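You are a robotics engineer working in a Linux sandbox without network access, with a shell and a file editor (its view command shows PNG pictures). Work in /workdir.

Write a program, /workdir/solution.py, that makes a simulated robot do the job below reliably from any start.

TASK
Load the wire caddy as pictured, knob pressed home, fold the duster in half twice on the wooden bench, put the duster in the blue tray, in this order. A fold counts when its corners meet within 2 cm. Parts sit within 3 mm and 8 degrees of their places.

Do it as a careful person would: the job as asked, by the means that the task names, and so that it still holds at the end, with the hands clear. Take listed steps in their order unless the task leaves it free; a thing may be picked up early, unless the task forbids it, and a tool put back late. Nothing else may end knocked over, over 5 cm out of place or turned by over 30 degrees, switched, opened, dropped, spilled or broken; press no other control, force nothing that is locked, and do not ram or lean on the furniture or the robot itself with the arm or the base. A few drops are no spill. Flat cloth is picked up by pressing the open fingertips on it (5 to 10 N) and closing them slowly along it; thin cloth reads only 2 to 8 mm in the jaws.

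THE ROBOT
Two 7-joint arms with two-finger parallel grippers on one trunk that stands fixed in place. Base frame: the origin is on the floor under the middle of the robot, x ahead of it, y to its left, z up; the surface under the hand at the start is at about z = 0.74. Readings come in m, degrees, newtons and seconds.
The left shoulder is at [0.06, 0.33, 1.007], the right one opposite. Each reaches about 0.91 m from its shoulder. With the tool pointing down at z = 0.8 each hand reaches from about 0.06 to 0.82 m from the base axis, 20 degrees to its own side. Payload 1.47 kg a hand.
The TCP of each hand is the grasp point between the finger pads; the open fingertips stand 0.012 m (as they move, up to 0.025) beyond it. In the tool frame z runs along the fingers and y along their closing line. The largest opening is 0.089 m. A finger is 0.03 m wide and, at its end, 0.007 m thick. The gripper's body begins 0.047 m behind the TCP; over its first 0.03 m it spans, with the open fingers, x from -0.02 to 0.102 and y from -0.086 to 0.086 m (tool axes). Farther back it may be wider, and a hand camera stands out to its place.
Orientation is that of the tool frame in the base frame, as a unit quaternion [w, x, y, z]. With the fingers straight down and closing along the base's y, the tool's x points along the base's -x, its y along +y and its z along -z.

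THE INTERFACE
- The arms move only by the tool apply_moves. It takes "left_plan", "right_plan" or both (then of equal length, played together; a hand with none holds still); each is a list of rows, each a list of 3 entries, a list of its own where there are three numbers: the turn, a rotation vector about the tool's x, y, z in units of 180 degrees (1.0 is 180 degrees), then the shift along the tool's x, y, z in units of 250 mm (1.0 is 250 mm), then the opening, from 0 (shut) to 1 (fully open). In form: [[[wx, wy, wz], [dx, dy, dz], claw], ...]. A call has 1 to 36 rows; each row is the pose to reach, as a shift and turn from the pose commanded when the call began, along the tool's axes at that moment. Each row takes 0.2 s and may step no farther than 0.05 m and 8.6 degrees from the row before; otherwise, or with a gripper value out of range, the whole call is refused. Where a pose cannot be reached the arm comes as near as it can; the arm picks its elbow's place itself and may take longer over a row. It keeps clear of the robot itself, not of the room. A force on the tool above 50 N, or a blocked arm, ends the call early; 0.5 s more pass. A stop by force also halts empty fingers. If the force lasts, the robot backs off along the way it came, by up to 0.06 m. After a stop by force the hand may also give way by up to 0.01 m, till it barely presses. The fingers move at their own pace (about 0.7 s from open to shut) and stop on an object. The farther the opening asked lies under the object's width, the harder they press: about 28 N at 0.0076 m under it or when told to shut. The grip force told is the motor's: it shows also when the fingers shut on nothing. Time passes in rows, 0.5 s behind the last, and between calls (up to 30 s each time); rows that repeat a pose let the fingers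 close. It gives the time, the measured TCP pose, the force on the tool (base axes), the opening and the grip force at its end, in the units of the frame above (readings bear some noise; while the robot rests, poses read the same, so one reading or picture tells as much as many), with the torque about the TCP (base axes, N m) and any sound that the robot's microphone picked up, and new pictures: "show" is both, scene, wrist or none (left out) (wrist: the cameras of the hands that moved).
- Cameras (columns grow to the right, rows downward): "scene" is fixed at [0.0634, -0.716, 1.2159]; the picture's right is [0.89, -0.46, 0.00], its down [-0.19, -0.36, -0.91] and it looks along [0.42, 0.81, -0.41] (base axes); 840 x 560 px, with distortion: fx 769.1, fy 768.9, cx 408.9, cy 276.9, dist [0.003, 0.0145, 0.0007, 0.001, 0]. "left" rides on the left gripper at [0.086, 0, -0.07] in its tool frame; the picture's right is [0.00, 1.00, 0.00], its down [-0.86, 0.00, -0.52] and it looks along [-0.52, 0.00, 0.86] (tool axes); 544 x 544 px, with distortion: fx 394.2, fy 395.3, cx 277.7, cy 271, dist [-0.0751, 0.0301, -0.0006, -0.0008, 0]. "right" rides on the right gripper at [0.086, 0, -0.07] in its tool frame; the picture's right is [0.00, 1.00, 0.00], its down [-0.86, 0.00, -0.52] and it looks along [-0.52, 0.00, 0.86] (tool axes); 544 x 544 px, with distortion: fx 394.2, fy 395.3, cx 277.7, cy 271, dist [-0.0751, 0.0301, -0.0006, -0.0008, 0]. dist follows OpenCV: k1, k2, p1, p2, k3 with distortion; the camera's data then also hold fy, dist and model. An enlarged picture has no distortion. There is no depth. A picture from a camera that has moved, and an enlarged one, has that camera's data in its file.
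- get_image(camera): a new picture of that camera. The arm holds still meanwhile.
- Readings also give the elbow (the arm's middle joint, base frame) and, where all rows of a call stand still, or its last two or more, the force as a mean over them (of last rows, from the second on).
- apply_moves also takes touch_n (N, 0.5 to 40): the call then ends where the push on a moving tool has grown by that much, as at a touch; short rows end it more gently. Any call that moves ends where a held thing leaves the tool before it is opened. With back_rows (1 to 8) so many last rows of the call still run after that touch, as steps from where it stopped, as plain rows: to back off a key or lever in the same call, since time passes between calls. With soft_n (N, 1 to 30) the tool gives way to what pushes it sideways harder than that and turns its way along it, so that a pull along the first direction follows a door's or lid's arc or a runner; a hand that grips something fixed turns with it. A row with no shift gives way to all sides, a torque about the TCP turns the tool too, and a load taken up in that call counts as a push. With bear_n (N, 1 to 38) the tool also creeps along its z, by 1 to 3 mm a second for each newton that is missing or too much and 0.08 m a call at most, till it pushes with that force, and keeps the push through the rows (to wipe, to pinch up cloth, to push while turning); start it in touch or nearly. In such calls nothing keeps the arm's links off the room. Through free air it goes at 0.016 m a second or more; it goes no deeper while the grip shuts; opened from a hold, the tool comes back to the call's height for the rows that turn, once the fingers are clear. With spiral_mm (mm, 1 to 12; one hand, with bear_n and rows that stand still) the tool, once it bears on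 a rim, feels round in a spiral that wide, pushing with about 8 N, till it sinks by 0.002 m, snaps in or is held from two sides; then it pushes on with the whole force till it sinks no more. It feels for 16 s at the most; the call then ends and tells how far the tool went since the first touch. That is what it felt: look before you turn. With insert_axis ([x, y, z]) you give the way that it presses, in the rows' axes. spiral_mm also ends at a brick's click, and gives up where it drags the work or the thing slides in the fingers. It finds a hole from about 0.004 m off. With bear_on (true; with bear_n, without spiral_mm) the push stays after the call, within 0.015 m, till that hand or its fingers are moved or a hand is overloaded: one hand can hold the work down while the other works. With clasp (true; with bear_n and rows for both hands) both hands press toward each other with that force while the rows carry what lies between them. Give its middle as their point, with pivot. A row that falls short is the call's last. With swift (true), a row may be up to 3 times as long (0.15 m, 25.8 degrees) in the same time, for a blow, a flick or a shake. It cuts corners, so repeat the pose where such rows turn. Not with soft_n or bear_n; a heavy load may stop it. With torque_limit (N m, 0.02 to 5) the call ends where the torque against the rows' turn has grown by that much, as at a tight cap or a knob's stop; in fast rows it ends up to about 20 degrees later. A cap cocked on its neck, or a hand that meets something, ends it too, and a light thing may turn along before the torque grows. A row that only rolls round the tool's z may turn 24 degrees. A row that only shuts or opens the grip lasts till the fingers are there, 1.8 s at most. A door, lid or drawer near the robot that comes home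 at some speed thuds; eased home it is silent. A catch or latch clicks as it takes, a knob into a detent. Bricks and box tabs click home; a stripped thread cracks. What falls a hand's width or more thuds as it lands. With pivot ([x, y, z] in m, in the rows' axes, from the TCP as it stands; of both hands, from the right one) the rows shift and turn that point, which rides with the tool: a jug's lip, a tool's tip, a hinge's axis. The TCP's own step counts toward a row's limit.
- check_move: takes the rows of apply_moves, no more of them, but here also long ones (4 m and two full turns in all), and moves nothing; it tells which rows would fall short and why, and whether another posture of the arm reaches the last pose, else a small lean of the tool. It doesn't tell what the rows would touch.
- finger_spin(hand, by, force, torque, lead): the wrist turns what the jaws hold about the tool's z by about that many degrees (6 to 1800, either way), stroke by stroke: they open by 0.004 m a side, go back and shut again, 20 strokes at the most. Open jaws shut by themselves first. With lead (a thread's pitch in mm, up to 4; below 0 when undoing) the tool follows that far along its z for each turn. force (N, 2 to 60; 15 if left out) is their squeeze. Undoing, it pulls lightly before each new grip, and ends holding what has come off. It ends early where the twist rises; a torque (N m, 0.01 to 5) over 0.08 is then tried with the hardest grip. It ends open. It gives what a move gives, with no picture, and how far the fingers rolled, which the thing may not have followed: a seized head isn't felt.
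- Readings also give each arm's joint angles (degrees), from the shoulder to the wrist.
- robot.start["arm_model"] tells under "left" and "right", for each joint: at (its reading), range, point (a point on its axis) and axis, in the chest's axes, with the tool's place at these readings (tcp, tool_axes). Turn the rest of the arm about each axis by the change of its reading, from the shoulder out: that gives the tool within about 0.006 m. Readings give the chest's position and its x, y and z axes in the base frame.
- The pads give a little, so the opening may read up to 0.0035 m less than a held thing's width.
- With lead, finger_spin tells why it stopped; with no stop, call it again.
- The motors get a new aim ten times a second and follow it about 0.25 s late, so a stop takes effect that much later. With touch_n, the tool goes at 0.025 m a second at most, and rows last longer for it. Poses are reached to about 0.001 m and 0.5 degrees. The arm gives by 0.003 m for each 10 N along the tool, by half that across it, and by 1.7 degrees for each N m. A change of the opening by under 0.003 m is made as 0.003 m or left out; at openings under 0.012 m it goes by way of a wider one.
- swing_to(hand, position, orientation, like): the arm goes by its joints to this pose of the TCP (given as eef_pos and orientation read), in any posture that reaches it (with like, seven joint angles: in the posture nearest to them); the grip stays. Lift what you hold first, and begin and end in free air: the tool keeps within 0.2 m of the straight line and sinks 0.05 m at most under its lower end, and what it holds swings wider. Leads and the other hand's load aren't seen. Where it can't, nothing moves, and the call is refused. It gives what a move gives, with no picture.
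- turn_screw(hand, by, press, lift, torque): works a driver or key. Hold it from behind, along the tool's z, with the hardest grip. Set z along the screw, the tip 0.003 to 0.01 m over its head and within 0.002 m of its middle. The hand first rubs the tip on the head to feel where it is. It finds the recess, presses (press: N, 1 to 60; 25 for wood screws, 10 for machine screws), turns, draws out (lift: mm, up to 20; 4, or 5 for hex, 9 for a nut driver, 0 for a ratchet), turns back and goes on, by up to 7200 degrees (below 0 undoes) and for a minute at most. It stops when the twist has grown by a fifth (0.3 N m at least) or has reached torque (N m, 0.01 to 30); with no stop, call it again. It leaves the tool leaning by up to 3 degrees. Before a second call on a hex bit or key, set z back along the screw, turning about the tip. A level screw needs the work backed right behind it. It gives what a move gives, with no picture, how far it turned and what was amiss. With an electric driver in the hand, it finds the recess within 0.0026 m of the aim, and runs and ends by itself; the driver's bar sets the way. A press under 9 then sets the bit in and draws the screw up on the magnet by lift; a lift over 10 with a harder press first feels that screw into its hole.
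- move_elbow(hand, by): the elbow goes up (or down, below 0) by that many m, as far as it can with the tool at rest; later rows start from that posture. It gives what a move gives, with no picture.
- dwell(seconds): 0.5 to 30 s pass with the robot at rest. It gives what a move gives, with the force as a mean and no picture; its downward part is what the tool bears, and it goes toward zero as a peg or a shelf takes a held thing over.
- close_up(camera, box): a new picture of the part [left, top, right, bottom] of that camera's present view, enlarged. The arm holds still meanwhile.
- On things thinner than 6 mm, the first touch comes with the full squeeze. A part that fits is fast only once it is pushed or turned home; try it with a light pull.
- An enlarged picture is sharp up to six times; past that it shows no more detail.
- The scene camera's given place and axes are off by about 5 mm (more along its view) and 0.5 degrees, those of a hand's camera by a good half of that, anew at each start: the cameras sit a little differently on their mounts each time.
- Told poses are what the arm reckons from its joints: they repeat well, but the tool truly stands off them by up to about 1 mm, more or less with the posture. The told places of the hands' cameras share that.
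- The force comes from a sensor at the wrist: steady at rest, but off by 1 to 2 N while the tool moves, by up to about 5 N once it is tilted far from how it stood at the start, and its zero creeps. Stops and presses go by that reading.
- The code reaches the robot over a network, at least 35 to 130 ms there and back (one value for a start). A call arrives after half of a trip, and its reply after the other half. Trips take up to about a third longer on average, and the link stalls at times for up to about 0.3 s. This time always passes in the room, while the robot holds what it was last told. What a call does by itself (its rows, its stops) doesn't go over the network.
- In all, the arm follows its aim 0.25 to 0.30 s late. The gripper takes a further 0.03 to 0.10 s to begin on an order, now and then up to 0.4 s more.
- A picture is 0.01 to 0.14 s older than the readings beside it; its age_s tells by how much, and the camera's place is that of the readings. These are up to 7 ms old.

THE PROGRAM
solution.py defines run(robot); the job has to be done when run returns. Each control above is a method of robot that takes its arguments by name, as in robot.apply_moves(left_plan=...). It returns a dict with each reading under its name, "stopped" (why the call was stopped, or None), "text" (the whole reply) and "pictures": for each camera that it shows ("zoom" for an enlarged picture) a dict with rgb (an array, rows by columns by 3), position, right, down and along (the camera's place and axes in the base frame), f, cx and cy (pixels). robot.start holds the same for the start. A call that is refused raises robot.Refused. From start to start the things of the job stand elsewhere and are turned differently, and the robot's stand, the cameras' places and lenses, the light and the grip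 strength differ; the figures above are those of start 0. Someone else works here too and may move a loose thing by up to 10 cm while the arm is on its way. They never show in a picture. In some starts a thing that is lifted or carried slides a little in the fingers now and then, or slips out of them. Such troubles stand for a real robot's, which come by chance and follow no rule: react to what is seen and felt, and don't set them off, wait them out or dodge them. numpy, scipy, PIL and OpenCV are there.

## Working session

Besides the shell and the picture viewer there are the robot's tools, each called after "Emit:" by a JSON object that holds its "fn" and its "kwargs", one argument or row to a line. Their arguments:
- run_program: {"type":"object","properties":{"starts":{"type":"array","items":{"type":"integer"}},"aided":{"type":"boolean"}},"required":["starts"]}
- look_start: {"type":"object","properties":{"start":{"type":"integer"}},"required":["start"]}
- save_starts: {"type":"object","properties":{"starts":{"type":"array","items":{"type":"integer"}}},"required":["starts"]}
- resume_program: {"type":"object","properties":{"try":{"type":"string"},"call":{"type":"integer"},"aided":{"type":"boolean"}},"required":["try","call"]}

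Start 0 reads:
time_s: 0.0
left_eef_pos: [0.406, 0.4222, 1.0982]
left_orientation: [0.0, 0.0, 1.0, 0.0]
left_ft_force: [0.0, 0.0, 0.0]
left_torque: [0.0, 0.0, 0.0]
left_gripper_width: 0.0888
left_grip_force: 0.2
left_joint angles: [-30.2, -23.5, 11.9, 117.8, 4.7, 85.3, 160.4]
left_elbow: [0.0051, 0.2858, 1.296]
right_eef_pos: [0.456, 0.0763, 1.0374]
right_orientation: [-0.001, -0.001, 1.0, -0.001]
right_ft_force: [0.0, 0.0, 0.0]
right_torque: [0.0, 0.0, 0.0]
right_gripper_width: 0.0888
right_grip_force: 0.0
right_joint angles: [42.2, 18.1, 4.4, 82.2, -1.4, 79.8, -133.5]
right_elbow: [0.162, -0.2321, 1.269]
chest position: [0.0, -0.0, 1.0069]
chest axes: [[1.0, 0.0004, 0.0], [-0.0004, 1.0, 0.0], [0.0, 0.0, 1.0]]
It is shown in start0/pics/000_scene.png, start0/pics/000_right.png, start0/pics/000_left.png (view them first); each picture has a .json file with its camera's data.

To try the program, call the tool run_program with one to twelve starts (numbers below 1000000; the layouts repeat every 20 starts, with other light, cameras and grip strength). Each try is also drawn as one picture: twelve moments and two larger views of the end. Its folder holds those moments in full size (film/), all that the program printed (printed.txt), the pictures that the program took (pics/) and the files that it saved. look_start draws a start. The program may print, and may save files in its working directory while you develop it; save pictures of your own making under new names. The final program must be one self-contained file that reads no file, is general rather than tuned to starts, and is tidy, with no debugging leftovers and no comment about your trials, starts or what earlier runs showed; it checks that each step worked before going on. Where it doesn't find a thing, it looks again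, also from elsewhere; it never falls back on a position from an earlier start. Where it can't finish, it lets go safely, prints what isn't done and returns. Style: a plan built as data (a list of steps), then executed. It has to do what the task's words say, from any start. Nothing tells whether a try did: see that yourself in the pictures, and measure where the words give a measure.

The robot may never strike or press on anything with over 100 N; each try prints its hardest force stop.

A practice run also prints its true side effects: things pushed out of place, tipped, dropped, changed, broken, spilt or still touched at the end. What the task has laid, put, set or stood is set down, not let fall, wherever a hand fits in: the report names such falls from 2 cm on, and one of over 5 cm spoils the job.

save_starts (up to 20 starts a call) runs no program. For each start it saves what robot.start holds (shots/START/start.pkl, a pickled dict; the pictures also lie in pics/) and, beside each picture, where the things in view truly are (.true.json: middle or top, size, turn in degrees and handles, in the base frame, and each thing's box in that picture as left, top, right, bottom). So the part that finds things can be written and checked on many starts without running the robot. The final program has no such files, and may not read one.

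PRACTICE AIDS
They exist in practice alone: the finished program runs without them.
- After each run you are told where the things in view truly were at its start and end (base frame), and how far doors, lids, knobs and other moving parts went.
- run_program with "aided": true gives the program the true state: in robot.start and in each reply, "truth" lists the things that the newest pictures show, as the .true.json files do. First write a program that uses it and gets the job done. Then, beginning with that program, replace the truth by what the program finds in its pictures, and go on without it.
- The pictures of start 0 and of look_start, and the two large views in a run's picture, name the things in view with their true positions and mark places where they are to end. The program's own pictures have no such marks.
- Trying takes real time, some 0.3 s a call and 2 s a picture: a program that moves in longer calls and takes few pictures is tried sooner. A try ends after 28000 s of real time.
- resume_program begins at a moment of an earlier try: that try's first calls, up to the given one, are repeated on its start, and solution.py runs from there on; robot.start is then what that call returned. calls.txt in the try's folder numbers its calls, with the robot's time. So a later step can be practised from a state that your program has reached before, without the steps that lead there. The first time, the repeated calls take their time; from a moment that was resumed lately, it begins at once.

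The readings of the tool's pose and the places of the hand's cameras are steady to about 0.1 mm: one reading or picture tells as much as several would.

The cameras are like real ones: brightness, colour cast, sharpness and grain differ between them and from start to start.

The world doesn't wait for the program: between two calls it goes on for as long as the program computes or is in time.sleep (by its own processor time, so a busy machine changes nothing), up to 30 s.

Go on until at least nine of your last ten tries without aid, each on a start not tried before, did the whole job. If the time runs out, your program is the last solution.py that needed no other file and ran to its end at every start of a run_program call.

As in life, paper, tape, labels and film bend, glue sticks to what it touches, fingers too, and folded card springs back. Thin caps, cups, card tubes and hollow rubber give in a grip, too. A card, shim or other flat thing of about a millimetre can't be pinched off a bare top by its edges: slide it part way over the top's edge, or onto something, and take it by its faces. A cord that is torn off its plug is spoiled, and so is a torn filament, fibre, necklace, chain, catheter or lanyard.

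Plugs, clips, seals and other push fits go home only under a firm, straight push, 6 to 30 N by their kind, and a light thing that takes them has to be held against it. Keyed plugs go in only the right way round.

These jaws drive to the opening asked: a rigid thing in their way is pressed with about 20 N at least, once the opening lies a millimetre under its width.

```bash
cd /workdir; ls -laR . | head -50; cat start0/pics/*.json; nproc; free -g; python3 -V; pip list 2>/dev/null
```

```text
.:
total 16
drwxr-xr-x  4 agent agent 4096 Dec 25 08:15 .
drwxr-xr-x 22 root  root  4096 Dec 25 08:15 ..
drwxr-xr-x  2 agent agent 4096 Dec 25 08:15 pics
drwxr-xr-x  3 agent agent 4096 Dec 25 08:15 start0

./pics:
total 8
drwxr-xr-x 2 agent agent 4096 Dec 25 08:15 .
drwxr-xr-x 4 agent agent 4096 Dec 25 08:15 ..

./start0:
total 12
drwxr-xr-x 3 agent agent 4096 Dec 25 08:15 .
drwxr-xr-x 4 agent agent 4096 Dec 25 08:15 ..
drwxr-xr-x 2 agent agent 4096 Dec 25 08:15 pics

./start0/pics:
total 1372
drwxr-xr-x 2 agent agent   4096 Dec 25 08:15 .
drwxr-xr-x 3 agent agent   4096 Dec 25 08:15 ..
-rw-r--r-- 1 agent agent    275 Jan  1  1970 000_left.json
-rw-r--r-- 1 agent agent 403524 Jan  1  1970 000_left.png
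-rw-r--r-- 1 agent agent    274 Jan  1  1970 000_right.json
-rw-r--r-- 1 agent agent 409844 Jan  1  1970 000_right.png
-rw-r--r-- 1 agent agent    272 Jan  1  1970 000_scene.json
-rw-r--r-- 1 agent agent 561768 Jan  1  1970 000_scene.png
{"position": [0.3203, 0.4227, 1.1689], "right": [-0.0011, 1.0, 0.0015], "down": [0.8555, 0.0001, 0.5178], "along": [0.5178, 0.0018, -0.8555], "f": 394.2, "cx": 277.7, "cy": 271.0, "fy": 395.3, "dist": [-0.0751, 0.0301, -0.0006, -0.0008, 0], "model": "radial", "age_s": 0.028}{"position": [0.369, 0.0769, 1.1077], "right": [-0.0026, 1.0, 0.0003], "down": [0.8562, 0.0021, 0.5167], "along": [0.5167, 0.0016, -0.8562], "f": 394.2, "cx": 277.7, "cy": 271.0, "fy": 395.3, "dist": [-0.0751, 0.0301, -0.0006, -0.0008, 0], "model": "radial", "age_s": 0.024}{"position": [0.0634, -0.716, 1.2159], "right": [0.8867, -0.4624, 0.0], "down": [-0.1878, -0.3602, -0.9138], "along": [0.4225, 0.8102, -0.4062], "f": 769.1, "cx": 408.9, "cy": 276.9, "fy": 768.9, "dist": [0.003, 0.0145, 0.0007, 0.001, 0], "model": "radial", "age_s": 0.04}2
               total        used        free      shared  buff/cache   available
Mem:               3           0           3           0           0           3
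Swap:              0           0           0
Python 3.13.15
```

View /workdir/start0/pics/000_scene.png

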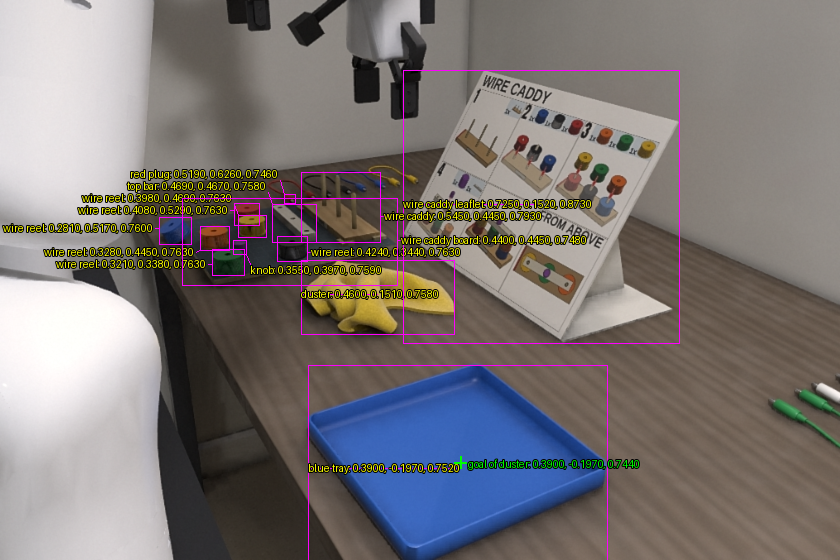

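View /workdir/start0/pics/000_right.png

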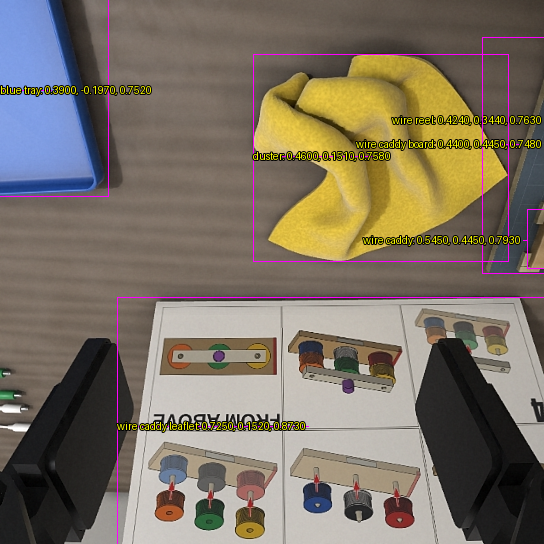

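View /workdir/start0/pics/000_left.png

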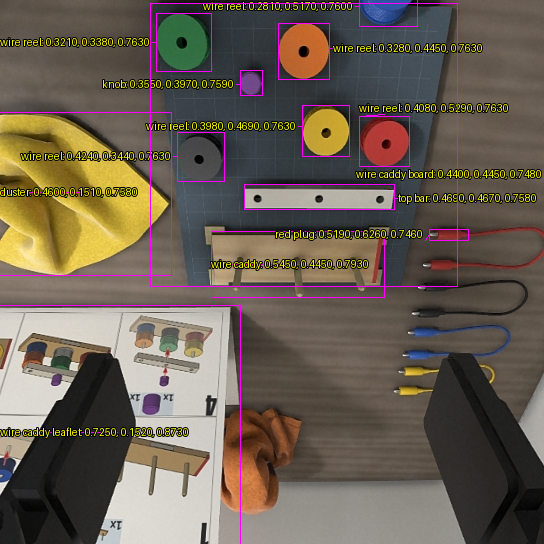

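Emit:
{"fn": "save_starts", "kwargs": {
  "starts": [0,1,2,3,4,5,6,7,8,9,10,11,12,13,14,15,16,17,18,19]
}}

```text
shots/0: start.pkl, pics/000_scene.true.json, pics/000_right.true.json, pics/000_left.true.json
shots/1: start.pkl, pics/000_scene.true.json, pics/000_right.true.json, pics/000_left.true.json
shots/2: start.pkl, pics/000_scene.true.json, pics/000_right.true.json, pics/000_left.true.json
shots/3: start.pkl, pics/000_scene.true.json, pics/000_right.true.json, pics/000_left.true.json
shots/4: start.pkl, pics/000_scene.true.json, pics/000_right.true.json, pics/000_left.true.json
shots/5: start.pkl, pics/000_scene.true.json, pics/000_right.true.json, pics/000_left.true.json
shots/6: start.pkl, pics/000_scene.true.json, pics/000_right.true.json, pics/000_left.true.json
shots/7: start.pkl, pics/000_scene.true.json, pics/000_right.true.json, pics/000_left.true.json
shots/8: start.pkl, pics/000_scene.true.json, pics/000_right.true.json, pics/000_left.true.json
shots/9: start.pkl, pics/000_scene.true.json, pics/000_right.true.json, pics/000_left.true.json
shots/10: start.pkl, pics/000_scene.true.json, pics/000_right.true.json, pics/000_left.true.json
shots/11: start.pkl, pics/000_scene.true.json, pics/000_right.true.json, pics/000_left.true.json
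shots/12: start.pkl, pics/000_scene.true.json, pics/000_right.true.json, pics/000_left.true.json
shots/13: start.pkl, pics/000_scene.true.json, pics/000_right.true.json, pics/000_left.true.json
shots/14: start.pkl, pics/000_scene.true.json, pics/000_right.true.json, pics/000_left.true.json
shots/15: start.pkl, pics/000_scene.true.json, pics/000_right.true.json, pics/000_left.true.json
shots/16: start.pkl, pics/000_scene.true.json, pics/000_right.true.json, pics/000_left.true.json
shots/17: start.pkl, pics/000_scene.true.json, pics/000_right.true.json, pics/000_left.true.json
shots/18: start.pkl, pics/000_scene.true.json, pics/000_right.true.json, pics/000_left.true.json
shots/19: start.pkl, pics/000_scene.true.json, pics/000_right.true.json, pics/000_left.true.json
```

```bash
cd /workdir; ls -R shots/0; python3 -c "
import json
for c in ['scene','left','right']:
    print(c); 
    d=json.load(open(f'shots/0/pics/000_{c}.true.json'))
    print(json.dumps(d))
"
python3 -c "
import pickle
s=pickle.load(open('shots/0/start.pkl','rb'))
for k,v in s.items():
    if k=='pictures':
        for c,p in v.items(): print(c,{a:(b if a!='rgb' else b.shape) for a,b in p.items()})
    else: print(k,':',v)
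"; python3 -c "import cv2,scipy,numpy,PIL;print(cv2.__version__,scipy.__version__,numpy.__version__,PIL.__version__)"; python3 -c "import matplotlib"; python3 -c "import skimage"; which gcc g++
```

```text
shots/0:
pics
start.pkl

shots/0/pics:
000_left.json
000_left.png
000_left.true.json
000_right.json
000_right.png
000_right.true.json
000_scene.json
000_scene.png
000_scene.true.json
scene
{"time_s": 0.0, "things": [{"name": "wire reel", "centre": [0.408, 0.529, 0.763], "size": [0.044, 0.042, 0.024], "yaw": -90.0, "tilt": 0, "foot_top_z": [0.751, 0.775], "box": [234, 203, 259, 225]}, {"name": "wire reel", "centre": [0.424, 0.344, 0.763], "size": [0.044, 0.042, 0.024], "yaw": -171.0, "tilt": 0, "foot_top_z": [0.751, 0.775], "box": [277, 236, 307, 261]}, {"name": "wire reel", "centre": [0.281, 0.517, 0.76], "size": [0.044, 0.042, 0.024], "yaw": -162.0, "tilt": 25, "foot_top_z": [0.738, 0.782], "box": [159, 217, 191, 244]}, {"name": "wire reel", "centre": [0.398, 0.469, 0.763], "size": [0.044, 0.042, 0.024], "yaw": -6.0, "tilt": 0, "foot_top_z": [0.751, 0.775], "box": [238, 215, 266, 237]}, {"name": "wire reel", "centre": [0.321, 0.338, 0.763], "size": [0.044, 0.042, 0.024], "yaw": 103.0, "tilt": 0, "foot_top_z": [0.751, 0.775], "box": [212, 249, 244, 275]}, {"name": "wire reel", "centre": [0.328, 0.445, 0.763], "size": [0.044, 0.042, 0.024], "yaw": -90.0, "tilt": 0, "foot_top_z": [0.751, 0.775], "box": [200, 226, 229, 250]}, {"name": "top bar", "centre": [0.469, 0.467, 0.758], "size": [0.16, 0.022, 0.014], "yaw": -90.0, "tilt": 0, "foot_top_z": [0.751, 0.765], "box": [272, 204, 316, 242]}, {"name": "knob", "centre": [0.355, 0.397, 0.759], "size": [0.02, 0.02, 0.017], "yaw": -98.0, "tilt": 0, "foot_top_z": [0.751, 0.768], "box": [233, 240, 246, 254]}, {"name": "duster",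 "centre": [0.46, 0.151, 0.758], "corners": [[0.389, 0.206, 0.752], [0.417, 0.067, 0.764], [0.565, 0.093, 0.743], [0.481, 0.3, 0.746]], "top_z": 0.801, "own_corners": [[0.4, 0.165, 0.743], [0.442, 0.083, 0.743], [0.553, 0.069, 0.743], [0.481, 0.3, 0.746]], "lies_open": 0.44, "box": [301, 260, 454, 334]}, {"name": "wooden bench", "top": [0.645, 0.165, 0.74], "size": [1.34, 0.79], "yaw": -90.0}, {"name": "blue tray", "top": [0.39, -0.197, 0.744], "size": [0.203, 0.203], "yaw": -88.0}, {"name": "wire caddy leaflet", "centre": [0.725, 0.152, 0.873], "size": [0.42, 0.193, 0.265], "yaw": -89.0, "tilt": 0, "foot_top_z": [0.74, 1.005], "box": [403, 70, 679, 343]}, {"name": "wire caddy board", "centre": [0.44, 0.445, 0.748], "size": [0.27, 0.3, 0.017], "yaw": -90.0, "tilt": 0, "foot_top_z": [0.74, 0.757], "box": [182, 198, 397, 285]}, {"name": "wire caddy", "centre": [0.545, 0.445, 0.793], "size": [0.196, 0.064, 0.085], "yaw": -90.0, "tilt": 0, "foot_top_z": [0.751, 0.836], "box": [301, 172, 380, 242]}, {"name": "blue tray", "centre": [0.39, -0.197, 0.752], "size": [0.215, 0.215, 0.025], "yaw": -88.0, "tilt": 0, "foot_top_z": [0.74, 0.765], "box": [308, 365, 607, 567]}, {"name": "red plug", "centre": [0.519, 0.626, 0.746], "size": [0.012, 0.012, 0.045], "yaw": -1.0, "tilt": 90, "foot_top_z": [0.74, 0.752], "box": [284, 194, 295, 203]}]}
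left
{"time_s": 0.0, "things": [{"name": "wire reel", "centre": [0.408, 0.529, 0.763], "size": [0.044, 0.042, 0.024], "yaw": -90.0, "tilt": 0, "foot_top_z": [0.751, 0.775], "box": [359, 116, 409, 166]}, {"name": "wire reel", "centre": [0.424, 0.344, 0.763], "size": [0.044, 0.042, 0.024], "yaw": -171.0, "tilt": 0, "foot_top_z": [0.751, 0.775], "box": [177, 132, 224, 181]}, {"name": "wire reel", "centre": [0.281, 0.517, 0.76], "size": [0.044, 0.042, 0.024], "yaw": -162.0, "tilt": 25, "foot_top_z": [0.738, 0.782], "box": [359, -12, 417, 26]}, {"name": "wire reel", "centre": [0.398, 0.469, 0.763], "size": [0.044, 0.042, 0.024], "yaw": -6.0, "tilt": 0, "foot_top_z": [0.751, 0.775], "box": [302, 105, 349, 156]}, {"name": "wire reel", "centre": [0.321, 0.338, 0.763], "size": [0.044, 0.042, 0.024], "yaw": 103.0, "tilt": 0, "foot_top_z": [0.751, 0.775], "box": [156, 13, 211, 71]}, {"name": "wire reel", "centre": [0.328, 0.445, 0.763], "size": [0.044, 0.042, 0.024], "yaw": -90.0, "tilt": 0, "foot_top_z": [0.751, 0.775], "box": [278, 23, 329, 79]}, {"name": "top bar", "centre": [0.469, 0.467, 0.758], "size": [0.16, 0.022, 0.014], "yaw": -90.0, "tilt": 0, "foot_top_z": [0.751, 0.765], "box": [244, 184, 394, 209]}, {"name": "knob", "centre": [0.355, 0.397, 0.759], "size": [0.02, 0.02, 0.017], "yaw": -98.0, "tilt": 0, "foot_top_z": [0.751, 0.768], "box": [240, 70, 262, 95]}, {"name": "duster", "centre": [0.46, 0.151, 0.758], "corners": [[0.389, 0.206, 0.752], [0.417, 0.067, 0.764], [0.565, 0.093, 0.743], [0.481, 0.3, 0.746]], "top_z": 0.801, "own_corners": [[0.4, 0.165, 0.743], [0.442, 0.083, 0.743], [0.553, 0.069, 0.743], [0.481, 0.3, 0.746]], "lies_open": 0.44, "box": [-5, 112, 171, 275]}, {"name": "wooden bench", "top": [0.645, 0.165, 0.74], "size": [1.34, 0.79], "yaw": -90.0}, {"name":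 "blue tray", "top": [0.39, -0.197, 0.744], "size": [0.203, 0.203], "yaw": -88.0}, {"name": "wire caddy leaflet", "centre": [0.725, 0.152, 0.873], "size": [0.42, 0.193, 0.265], "yaw": -89.0, "tilt": 0, "foot_top_z": [0.74, 1.005], "box": [-5, 305, 240, 554]}, {"name": "wire caddy board", "centre": [0.44, 0.445, 0.748], "size": [0.27, 0.3, 0.017], "yaw": -90.0, "tilt": 0, "foot_top_z": [0.74, 0.757], "box": [150, 3, 457, 286]}, {"name": "wire caddy", "centre": [0.545, 0.445, 0.793], "size": [0.196, 0.064, 0.085], "yaw": -90.0, "tilt": 0, "foot_top_z": [0.751, 0.836], "box": [211, 231, 384, 297]}, {"name": "blue tray", "centre": [0.39, -0.197, 0.752], "size": [0.215, 0.215, 0.025], "yaw": -88.0, "tilt": 0, "foot_top_z": [0.74, 0.765]}, {"name": "red plug", "centre": [0.519, 0.626, 0.746], "size": [0.012, 0.012, 0.045], "yaw": -1.0, "tilt": 90, "foot_top_z": [0.74, 0.752], "box": [429, 229, 468, 240]}]}
right
{"time_s": 0.0, "things": [{"name": "wire reel", "centre": [0.408, 0.529, 0.763], "size": [0.044, 0.042, 0.024], "yaw": -90.0, "tilt": 0, "foot_top_z": [0.751, 0.775]}, {"name": "wire reel", "centre": [0.424, 0.344, 0.763], "size": [0.044, 0.042, 0.024], "yaw": -171.0, "tilt": 0, "foot_top_z": [0.751, 0.775], "box": [551, 104, 559, 137]}, {"name": "wire reel", "centre": [0.281, 0.517, 0.76], "size": [0.044, 0.042, 0.024], "yaw": -162.0, "tilt": 25, "foot_top_z": [0.738, 0.782]}, {"name": "wire reel", "centre": [0.398, 0.469, 0.763], "size": [0.044, 0.042, 0.024], "yaw": -6.0, "tilt": 0, "foot_top_z": [0.751, 0.775]}, {"name": "wire reel", "centre": [0.321, 0.338, 0.763], "size": [0.044, 0.042, 0.024], "yaw": 103.0, "tilt": 0, "foot_top_z": [0.751, 0.775]}, {"name": "wire reel", "centre": [0.328, 0.445, 0.763], "size": [0.044, 0.042, 0.024], "yaw": -90.0, "tilt": 0, "foot_top_z":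 [0.751, 0.775]}, {"name": "top bar", "centre": [0.469, 0.467, 0.758], "size": [0.16, 0.022, 0.014], "yaw": -90.0, "tilt": 0, "foot_top_z": [0.751, 0.765]}, {"name": "knob", "centre": [0.355, 0.397, 0.759], "size": [0.02, 0.02, 0.017], "yaw": -98.0, "tilt": 0, "foot_top_z": [0.751, 0.768]}, {"name": "duster", "centre": [0.46, 0.151, 0.758], "corners": [[0.389, 0.206, 0.752], [0.417, 0.067, 0.764], [0.565, 0.093, 0.743], [0.481, 0.3, 0.746]], "top_z": 0.801, "own_corners": [[0.4, 0.165, 0.743], [0.442, 0.083, 0.743], [0.553, 0.069, 0.743], [0.481, 0.3, 0.746]], "lies_open": 0.44, "box": [253, 54, 508, 261]}, {"name": "wooden bench", "top": [0.645, 0.165, 0.74], "size": [1.34, 0.79], "yaw": -90.0}, {"name": "blue tray", "top": [0.39, -0.197, 0.744], "size": [0.203, 0.203], "yaw": -88.0}, {"name": "wire caddy leaflet", "centre": [0.725, 0.152, 0.873], "size": [0.42, 0.193, 0.265], "yaw": -89.0, "tilt": 0, "foot_top_z": [0.74, 1.005], "box": [117, 297, 560, 552]}, {"name": "wire caddy board", "centre": [0.44, 0.445, 0.748], "size": [0.27, 0.3, 0.017], "yaw": -90.0, "tilt": 0, "foot_top_z": [0.74, 0.757], "box": [482, 37, 560, 273]}, {"name": "wire caddy", "centre": [0.545, 0.445, 0.793], "size": [0.196, 0.064, 0.085], "yaw": -90.0, "tilt": 0, "foot_top_z": [0.751, 0.836], "box": [527, 209, 560, 268]}, {"name": "blue tray", "centre": [0.39, -0.197, 0.752], "size": [0.215, 0.215, 0.025], "yaw": -88.0, "tilt": 0, "foot_top_z": [0.74, 0.765], "box": [-5, -11, 108, 196]}, {"name": "red plug", "centre": [0.519, 0.626, 0.746], "size": [0.012, 0.012, 0.045], "yaw": -1.0, "tilt": 90, "foot_top_z": [0.74, 0.752]}]}
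stopped : None
text : time_s: 0.0
left_eef_pos: [0.406, 0.4222, 1.0982]
left_orientation: [0.0, 0.0, 1.0, 0.0]
left_ft_force: [0.0, 0.0, 0.0]
left_torque: [0.0, 0.0, 0.0]
left_gripper_width: 0.0888
left_grip_force: 0.2
left_joint angles: [-30.2, -23.5, 11.9, 117.8, 4.7, 85.3, 160.4]
left_elbow: [0.0051, 0.2858, 1.296]
right_eef_pos: [0.456, 0.0763, 1.0374]
right_orientation: [-0.001, -0.001, 1.0, -0.001]
right_ft_force: [0.0, 0.0, 0.0]
right_torque: [0.0, 0.0, 0.0]
right_gripper_width: 0.0888
right_grip_force: 0.0
right_joint angles: [42.2, 18.1, 4.4, 82.2, -1.4, 79.8, -133.5]
right_elbow: [0.162, -0.2321, 1.269]
chest position: [0.0, -0.0, 1.0069]
chest axes: [[1.0, 0.0004, 0.0], [-0.0004, 1.0, 0.0], [0.0, 0.0, 1.0]]
time_s : 0.0
left_eef_pos : [0.406, 0.4222, 1.0982]
left_orientation : [0.0, 0.0, 1.0, 0.0]
left_ft_force : [0.0, 0.0, 0.0]
left_torque : [0.0, 0.0, 0.0]
left_gripper_width : 0.0888
left_grip_force : 0.2
left_joint angles : [-30.2, -23.5, 11.9, 117.8, 4.7, 85.3, 160.4]
left_elbow : [0.0051, 0.2858, 1.296]
right_eef_pos : [0.456, 0.0763, 1.0374]
right_orientation : [-0.001, -0.001, 1.0, -0.001]
right_ft_force : [0.0, 0.0, 0.0]
right_torque : [0.0, 0.0, 0.0]
right_gripper_width : 0.0888
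right_grip_force : 0.0
right_joint angles : [42.2, 18.1, 4.4, 82.2, -1.4, 79.8, -133.5]
right_elbow : [0.162, -0.2321, 1.269]
chest position : [0.0, -0.0, 1.0069]
chest axes : [[1.0, 0.0004, 0.0], [-0.0004, 1.0, 0.0], [0.0, 0.0, 1.0]]
scene {'position': array([ 0.0634, -0.716 ,  1.2159]), 'right': array([ 0.8867, -0.4624,  0.    ]), 'down': array([-0.1878, -0.3602, -0.9138]), 'along': array([ 0.4225,  0.8102, -0.4062]), 'f': 769.1, 'cx': 408.9, 'cy': 276.9, 'fy': 768.9, 'dist': array([0.003 , 0.0145, 0.0007, 0.001 , 0.    ]), 'model': 'radial', 'age_s': 0.04, 'rgb': (560, 840, 3)}
right {'position': array([0.369 , 0.0769, 1.1077]), 'right': array([-2.6e-03,  1.0e+00,  3.0e-04]), 'down': array([0.8562, 0.0021, 0.5167]), 'along': array([ 0.5167,  0.0016, -0.8562]), 'f': 394.2, 'cx': 277.7, 'cy': 271.0, 'fy': 395.3, 'dist': array([-0.0751,  0.0301, -0.0006, -0.0008,  0.    ]), 'model': 'radial', 'age_s': 0.024, 'rgb': (544, 544, 3)}
left {'position': array([0.3203, 0.4227, 1.1689]), 'right': array([-0.0011,  1.    ,  0.0015]), 'down': array([8.555e-01, 1.000e-04, 5.178e-01]), 'along': array([ 0.5178,  0.0018, -0.8555]), 'f': 394.2, 'cx': 277.7, 'cy': 271.0, 'fy': 395.3, 'dist': array([-0.0751,  0.0301, -0.0006, -0.0008,  0.    ]), 'model': 'radial', 'age_s': 0.028, 'rgb': (544, 544, 3)}
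arm_model : {'left': {'at': [-30.2, -23.51, 11.88, 117.8, 4.73, 85.27, 160.35], 'range': [[-175.0, 175.0], [-116.0, 118.0], [-175.0, 175.0], [-3.0, 181.0], [-175.0, 175.0], [-95.0, 178.0], [-175.0, 175.0]], 'point': [[0.06, 0.33, 0.0], [0.06, 0.33, 0.0], [-0.041, 0.2712, 0.2687], [0.0052, 0.2856, 0.2892], [0.3347, 0.3966, 0.3379], [0.3347, 0.3966, 0.3379], [0.4063, 0.4222, 0.2409]], 'axis': [[0.0, 0.0, -1.0], [-0.503, 0.8643, 0.0], [0.3447, 0.2006, -0.917], [-0.3291, 0.9407, 0.0821], [-0.9384, -0.3355, 0.0824], [-0.3366, 0.9416, -0.0001], [-0.0001, 0.0, 1.0]], 'slides': [False, False, False, False, False, False, False], 'tcp': [0.4063, 0.4222, 0.0911], 'tool_axes': [[-1.0, -0.0004, -0.0001], [-0.0004, 1.0, 0.0], [0.0001, 0.0, -1.0]]}, 'right': {'at': [42.2, 18.12, 4.35, 82.19, -1.36, 79.84, -133.51], 'range': [[-175.0, 175.0], [-116.0, 118.0], [-175.0, 175.0], [-3.0, 181.0], [-175.0, 175.0], [-95.0, 178.0], [-175.0, 175.0]], 'point': [[0.06, -0.33, 0.0], [0.06, -0.33, 0.0], [0.1275, -0.2688, 0.2785], [0.1617, -0.2324, 0.2622], [0.4042, 0.0211, 0.2774], [0.4042, 0.0211, 0.2774], [0.4563, 0.0762, 0.1802]], 'axis': [[0.0, 0.0, 1.0], [-0.6717, 0.7409, 0.0], [0.2305, 0.2089, 0.9504], [-0.7232, 0.6902, 0.0236], [0.6763, 0.7147, -0.1782], [-0.7263, 0.6874, 0.0003], [-0.0015, -0.0011, -1.0]], 'slides': [False, False, False, False, False, False, False], 'tcp': [0.4561, 0.0761, 0.0304], 'tool_axes': [[-1.0, -0.0016, 0.0015], [-0.0016, 1.0, -0.0011], [-0.0015, -0.0011, -1.0]]}}
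4.12.0 1.16.1 2.3.5 12.3.0Traceback (most recent call last):
  File "<string>", line 1, in <module>
    import matplotlib
ModuleNotFoundError: No module named 'matplotlib'
Traceback (most recent call last):
  File "<string>", line 1, in <module>
    import skimage
ModuleNotFoundError: No module named 'skimage'
which: no gcc in (/usr/local/sbin:/usr/local/bin:/usr/sbin:/usr/bin:/sbin:/bin)
which: no g++ in (/usr/local/sbin:/usr/local/bin:/usr/sbin:/usr/bin:/sbin:/bin)
```

```bash
cd /workdir; mkdir -p tmp; cat > tmp/mont.py <<'E'
import sys, cv2, numpy as np
def mont(files, cols, out, scale=1.0, labels=None):
    ims=[cv2.imread(f) if isinstance(f,str) else f for f in files]
    ims=[cv2.resize(i,None,fx=scale,fy=scale,interpolation=cv2.INTER_AREA if scale<1 else cv2.INTER_CUBIC) for i in ims]
    h=max(i.shape[0] for i in ims); w=max(i.shape[1] for i in ims)
    rows=(len(ims)+cols-1)//cols
    M=np.zeros((rows*h,cols*w,3),np.uint8)
    for k,i in enumerate(ims):
        i=i.copy()
        t=str(labels[k]) if labels else (files[k].split('/')[-1] if isinstance(files[k],str) else str(k))
        cv2.putText(i,t,(4,16),0,0.5,(0,0,0),3);cv2.putText(i,t,(4,16),0,0.5,(255,255,255),1)
        M[(k//cols)*h:(k//cols)*h+i.shape[0],(k%cols)*w:(k%cols)*w+i.shape[1]]=i
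    cv2.imwrite(out,M)
if __name__=='__main__':
    mont(sys.argv[4:],int(sys.argv[1]),sys.argv[3],float(sys.argv[2]))
E
cd tmp; python3 -c "
from mont import mont
mont([f'../shots/{i}/pics/000_scene.png' for i in range(0,10)],3,'a.png',0.75,list(range(10)))
mont([f'../shots/{i}/pics/000_scene.png' for i in range(10,20)],3,'b.png',0.75,list(range(10,20)))
"
```

```text
(no output)
```

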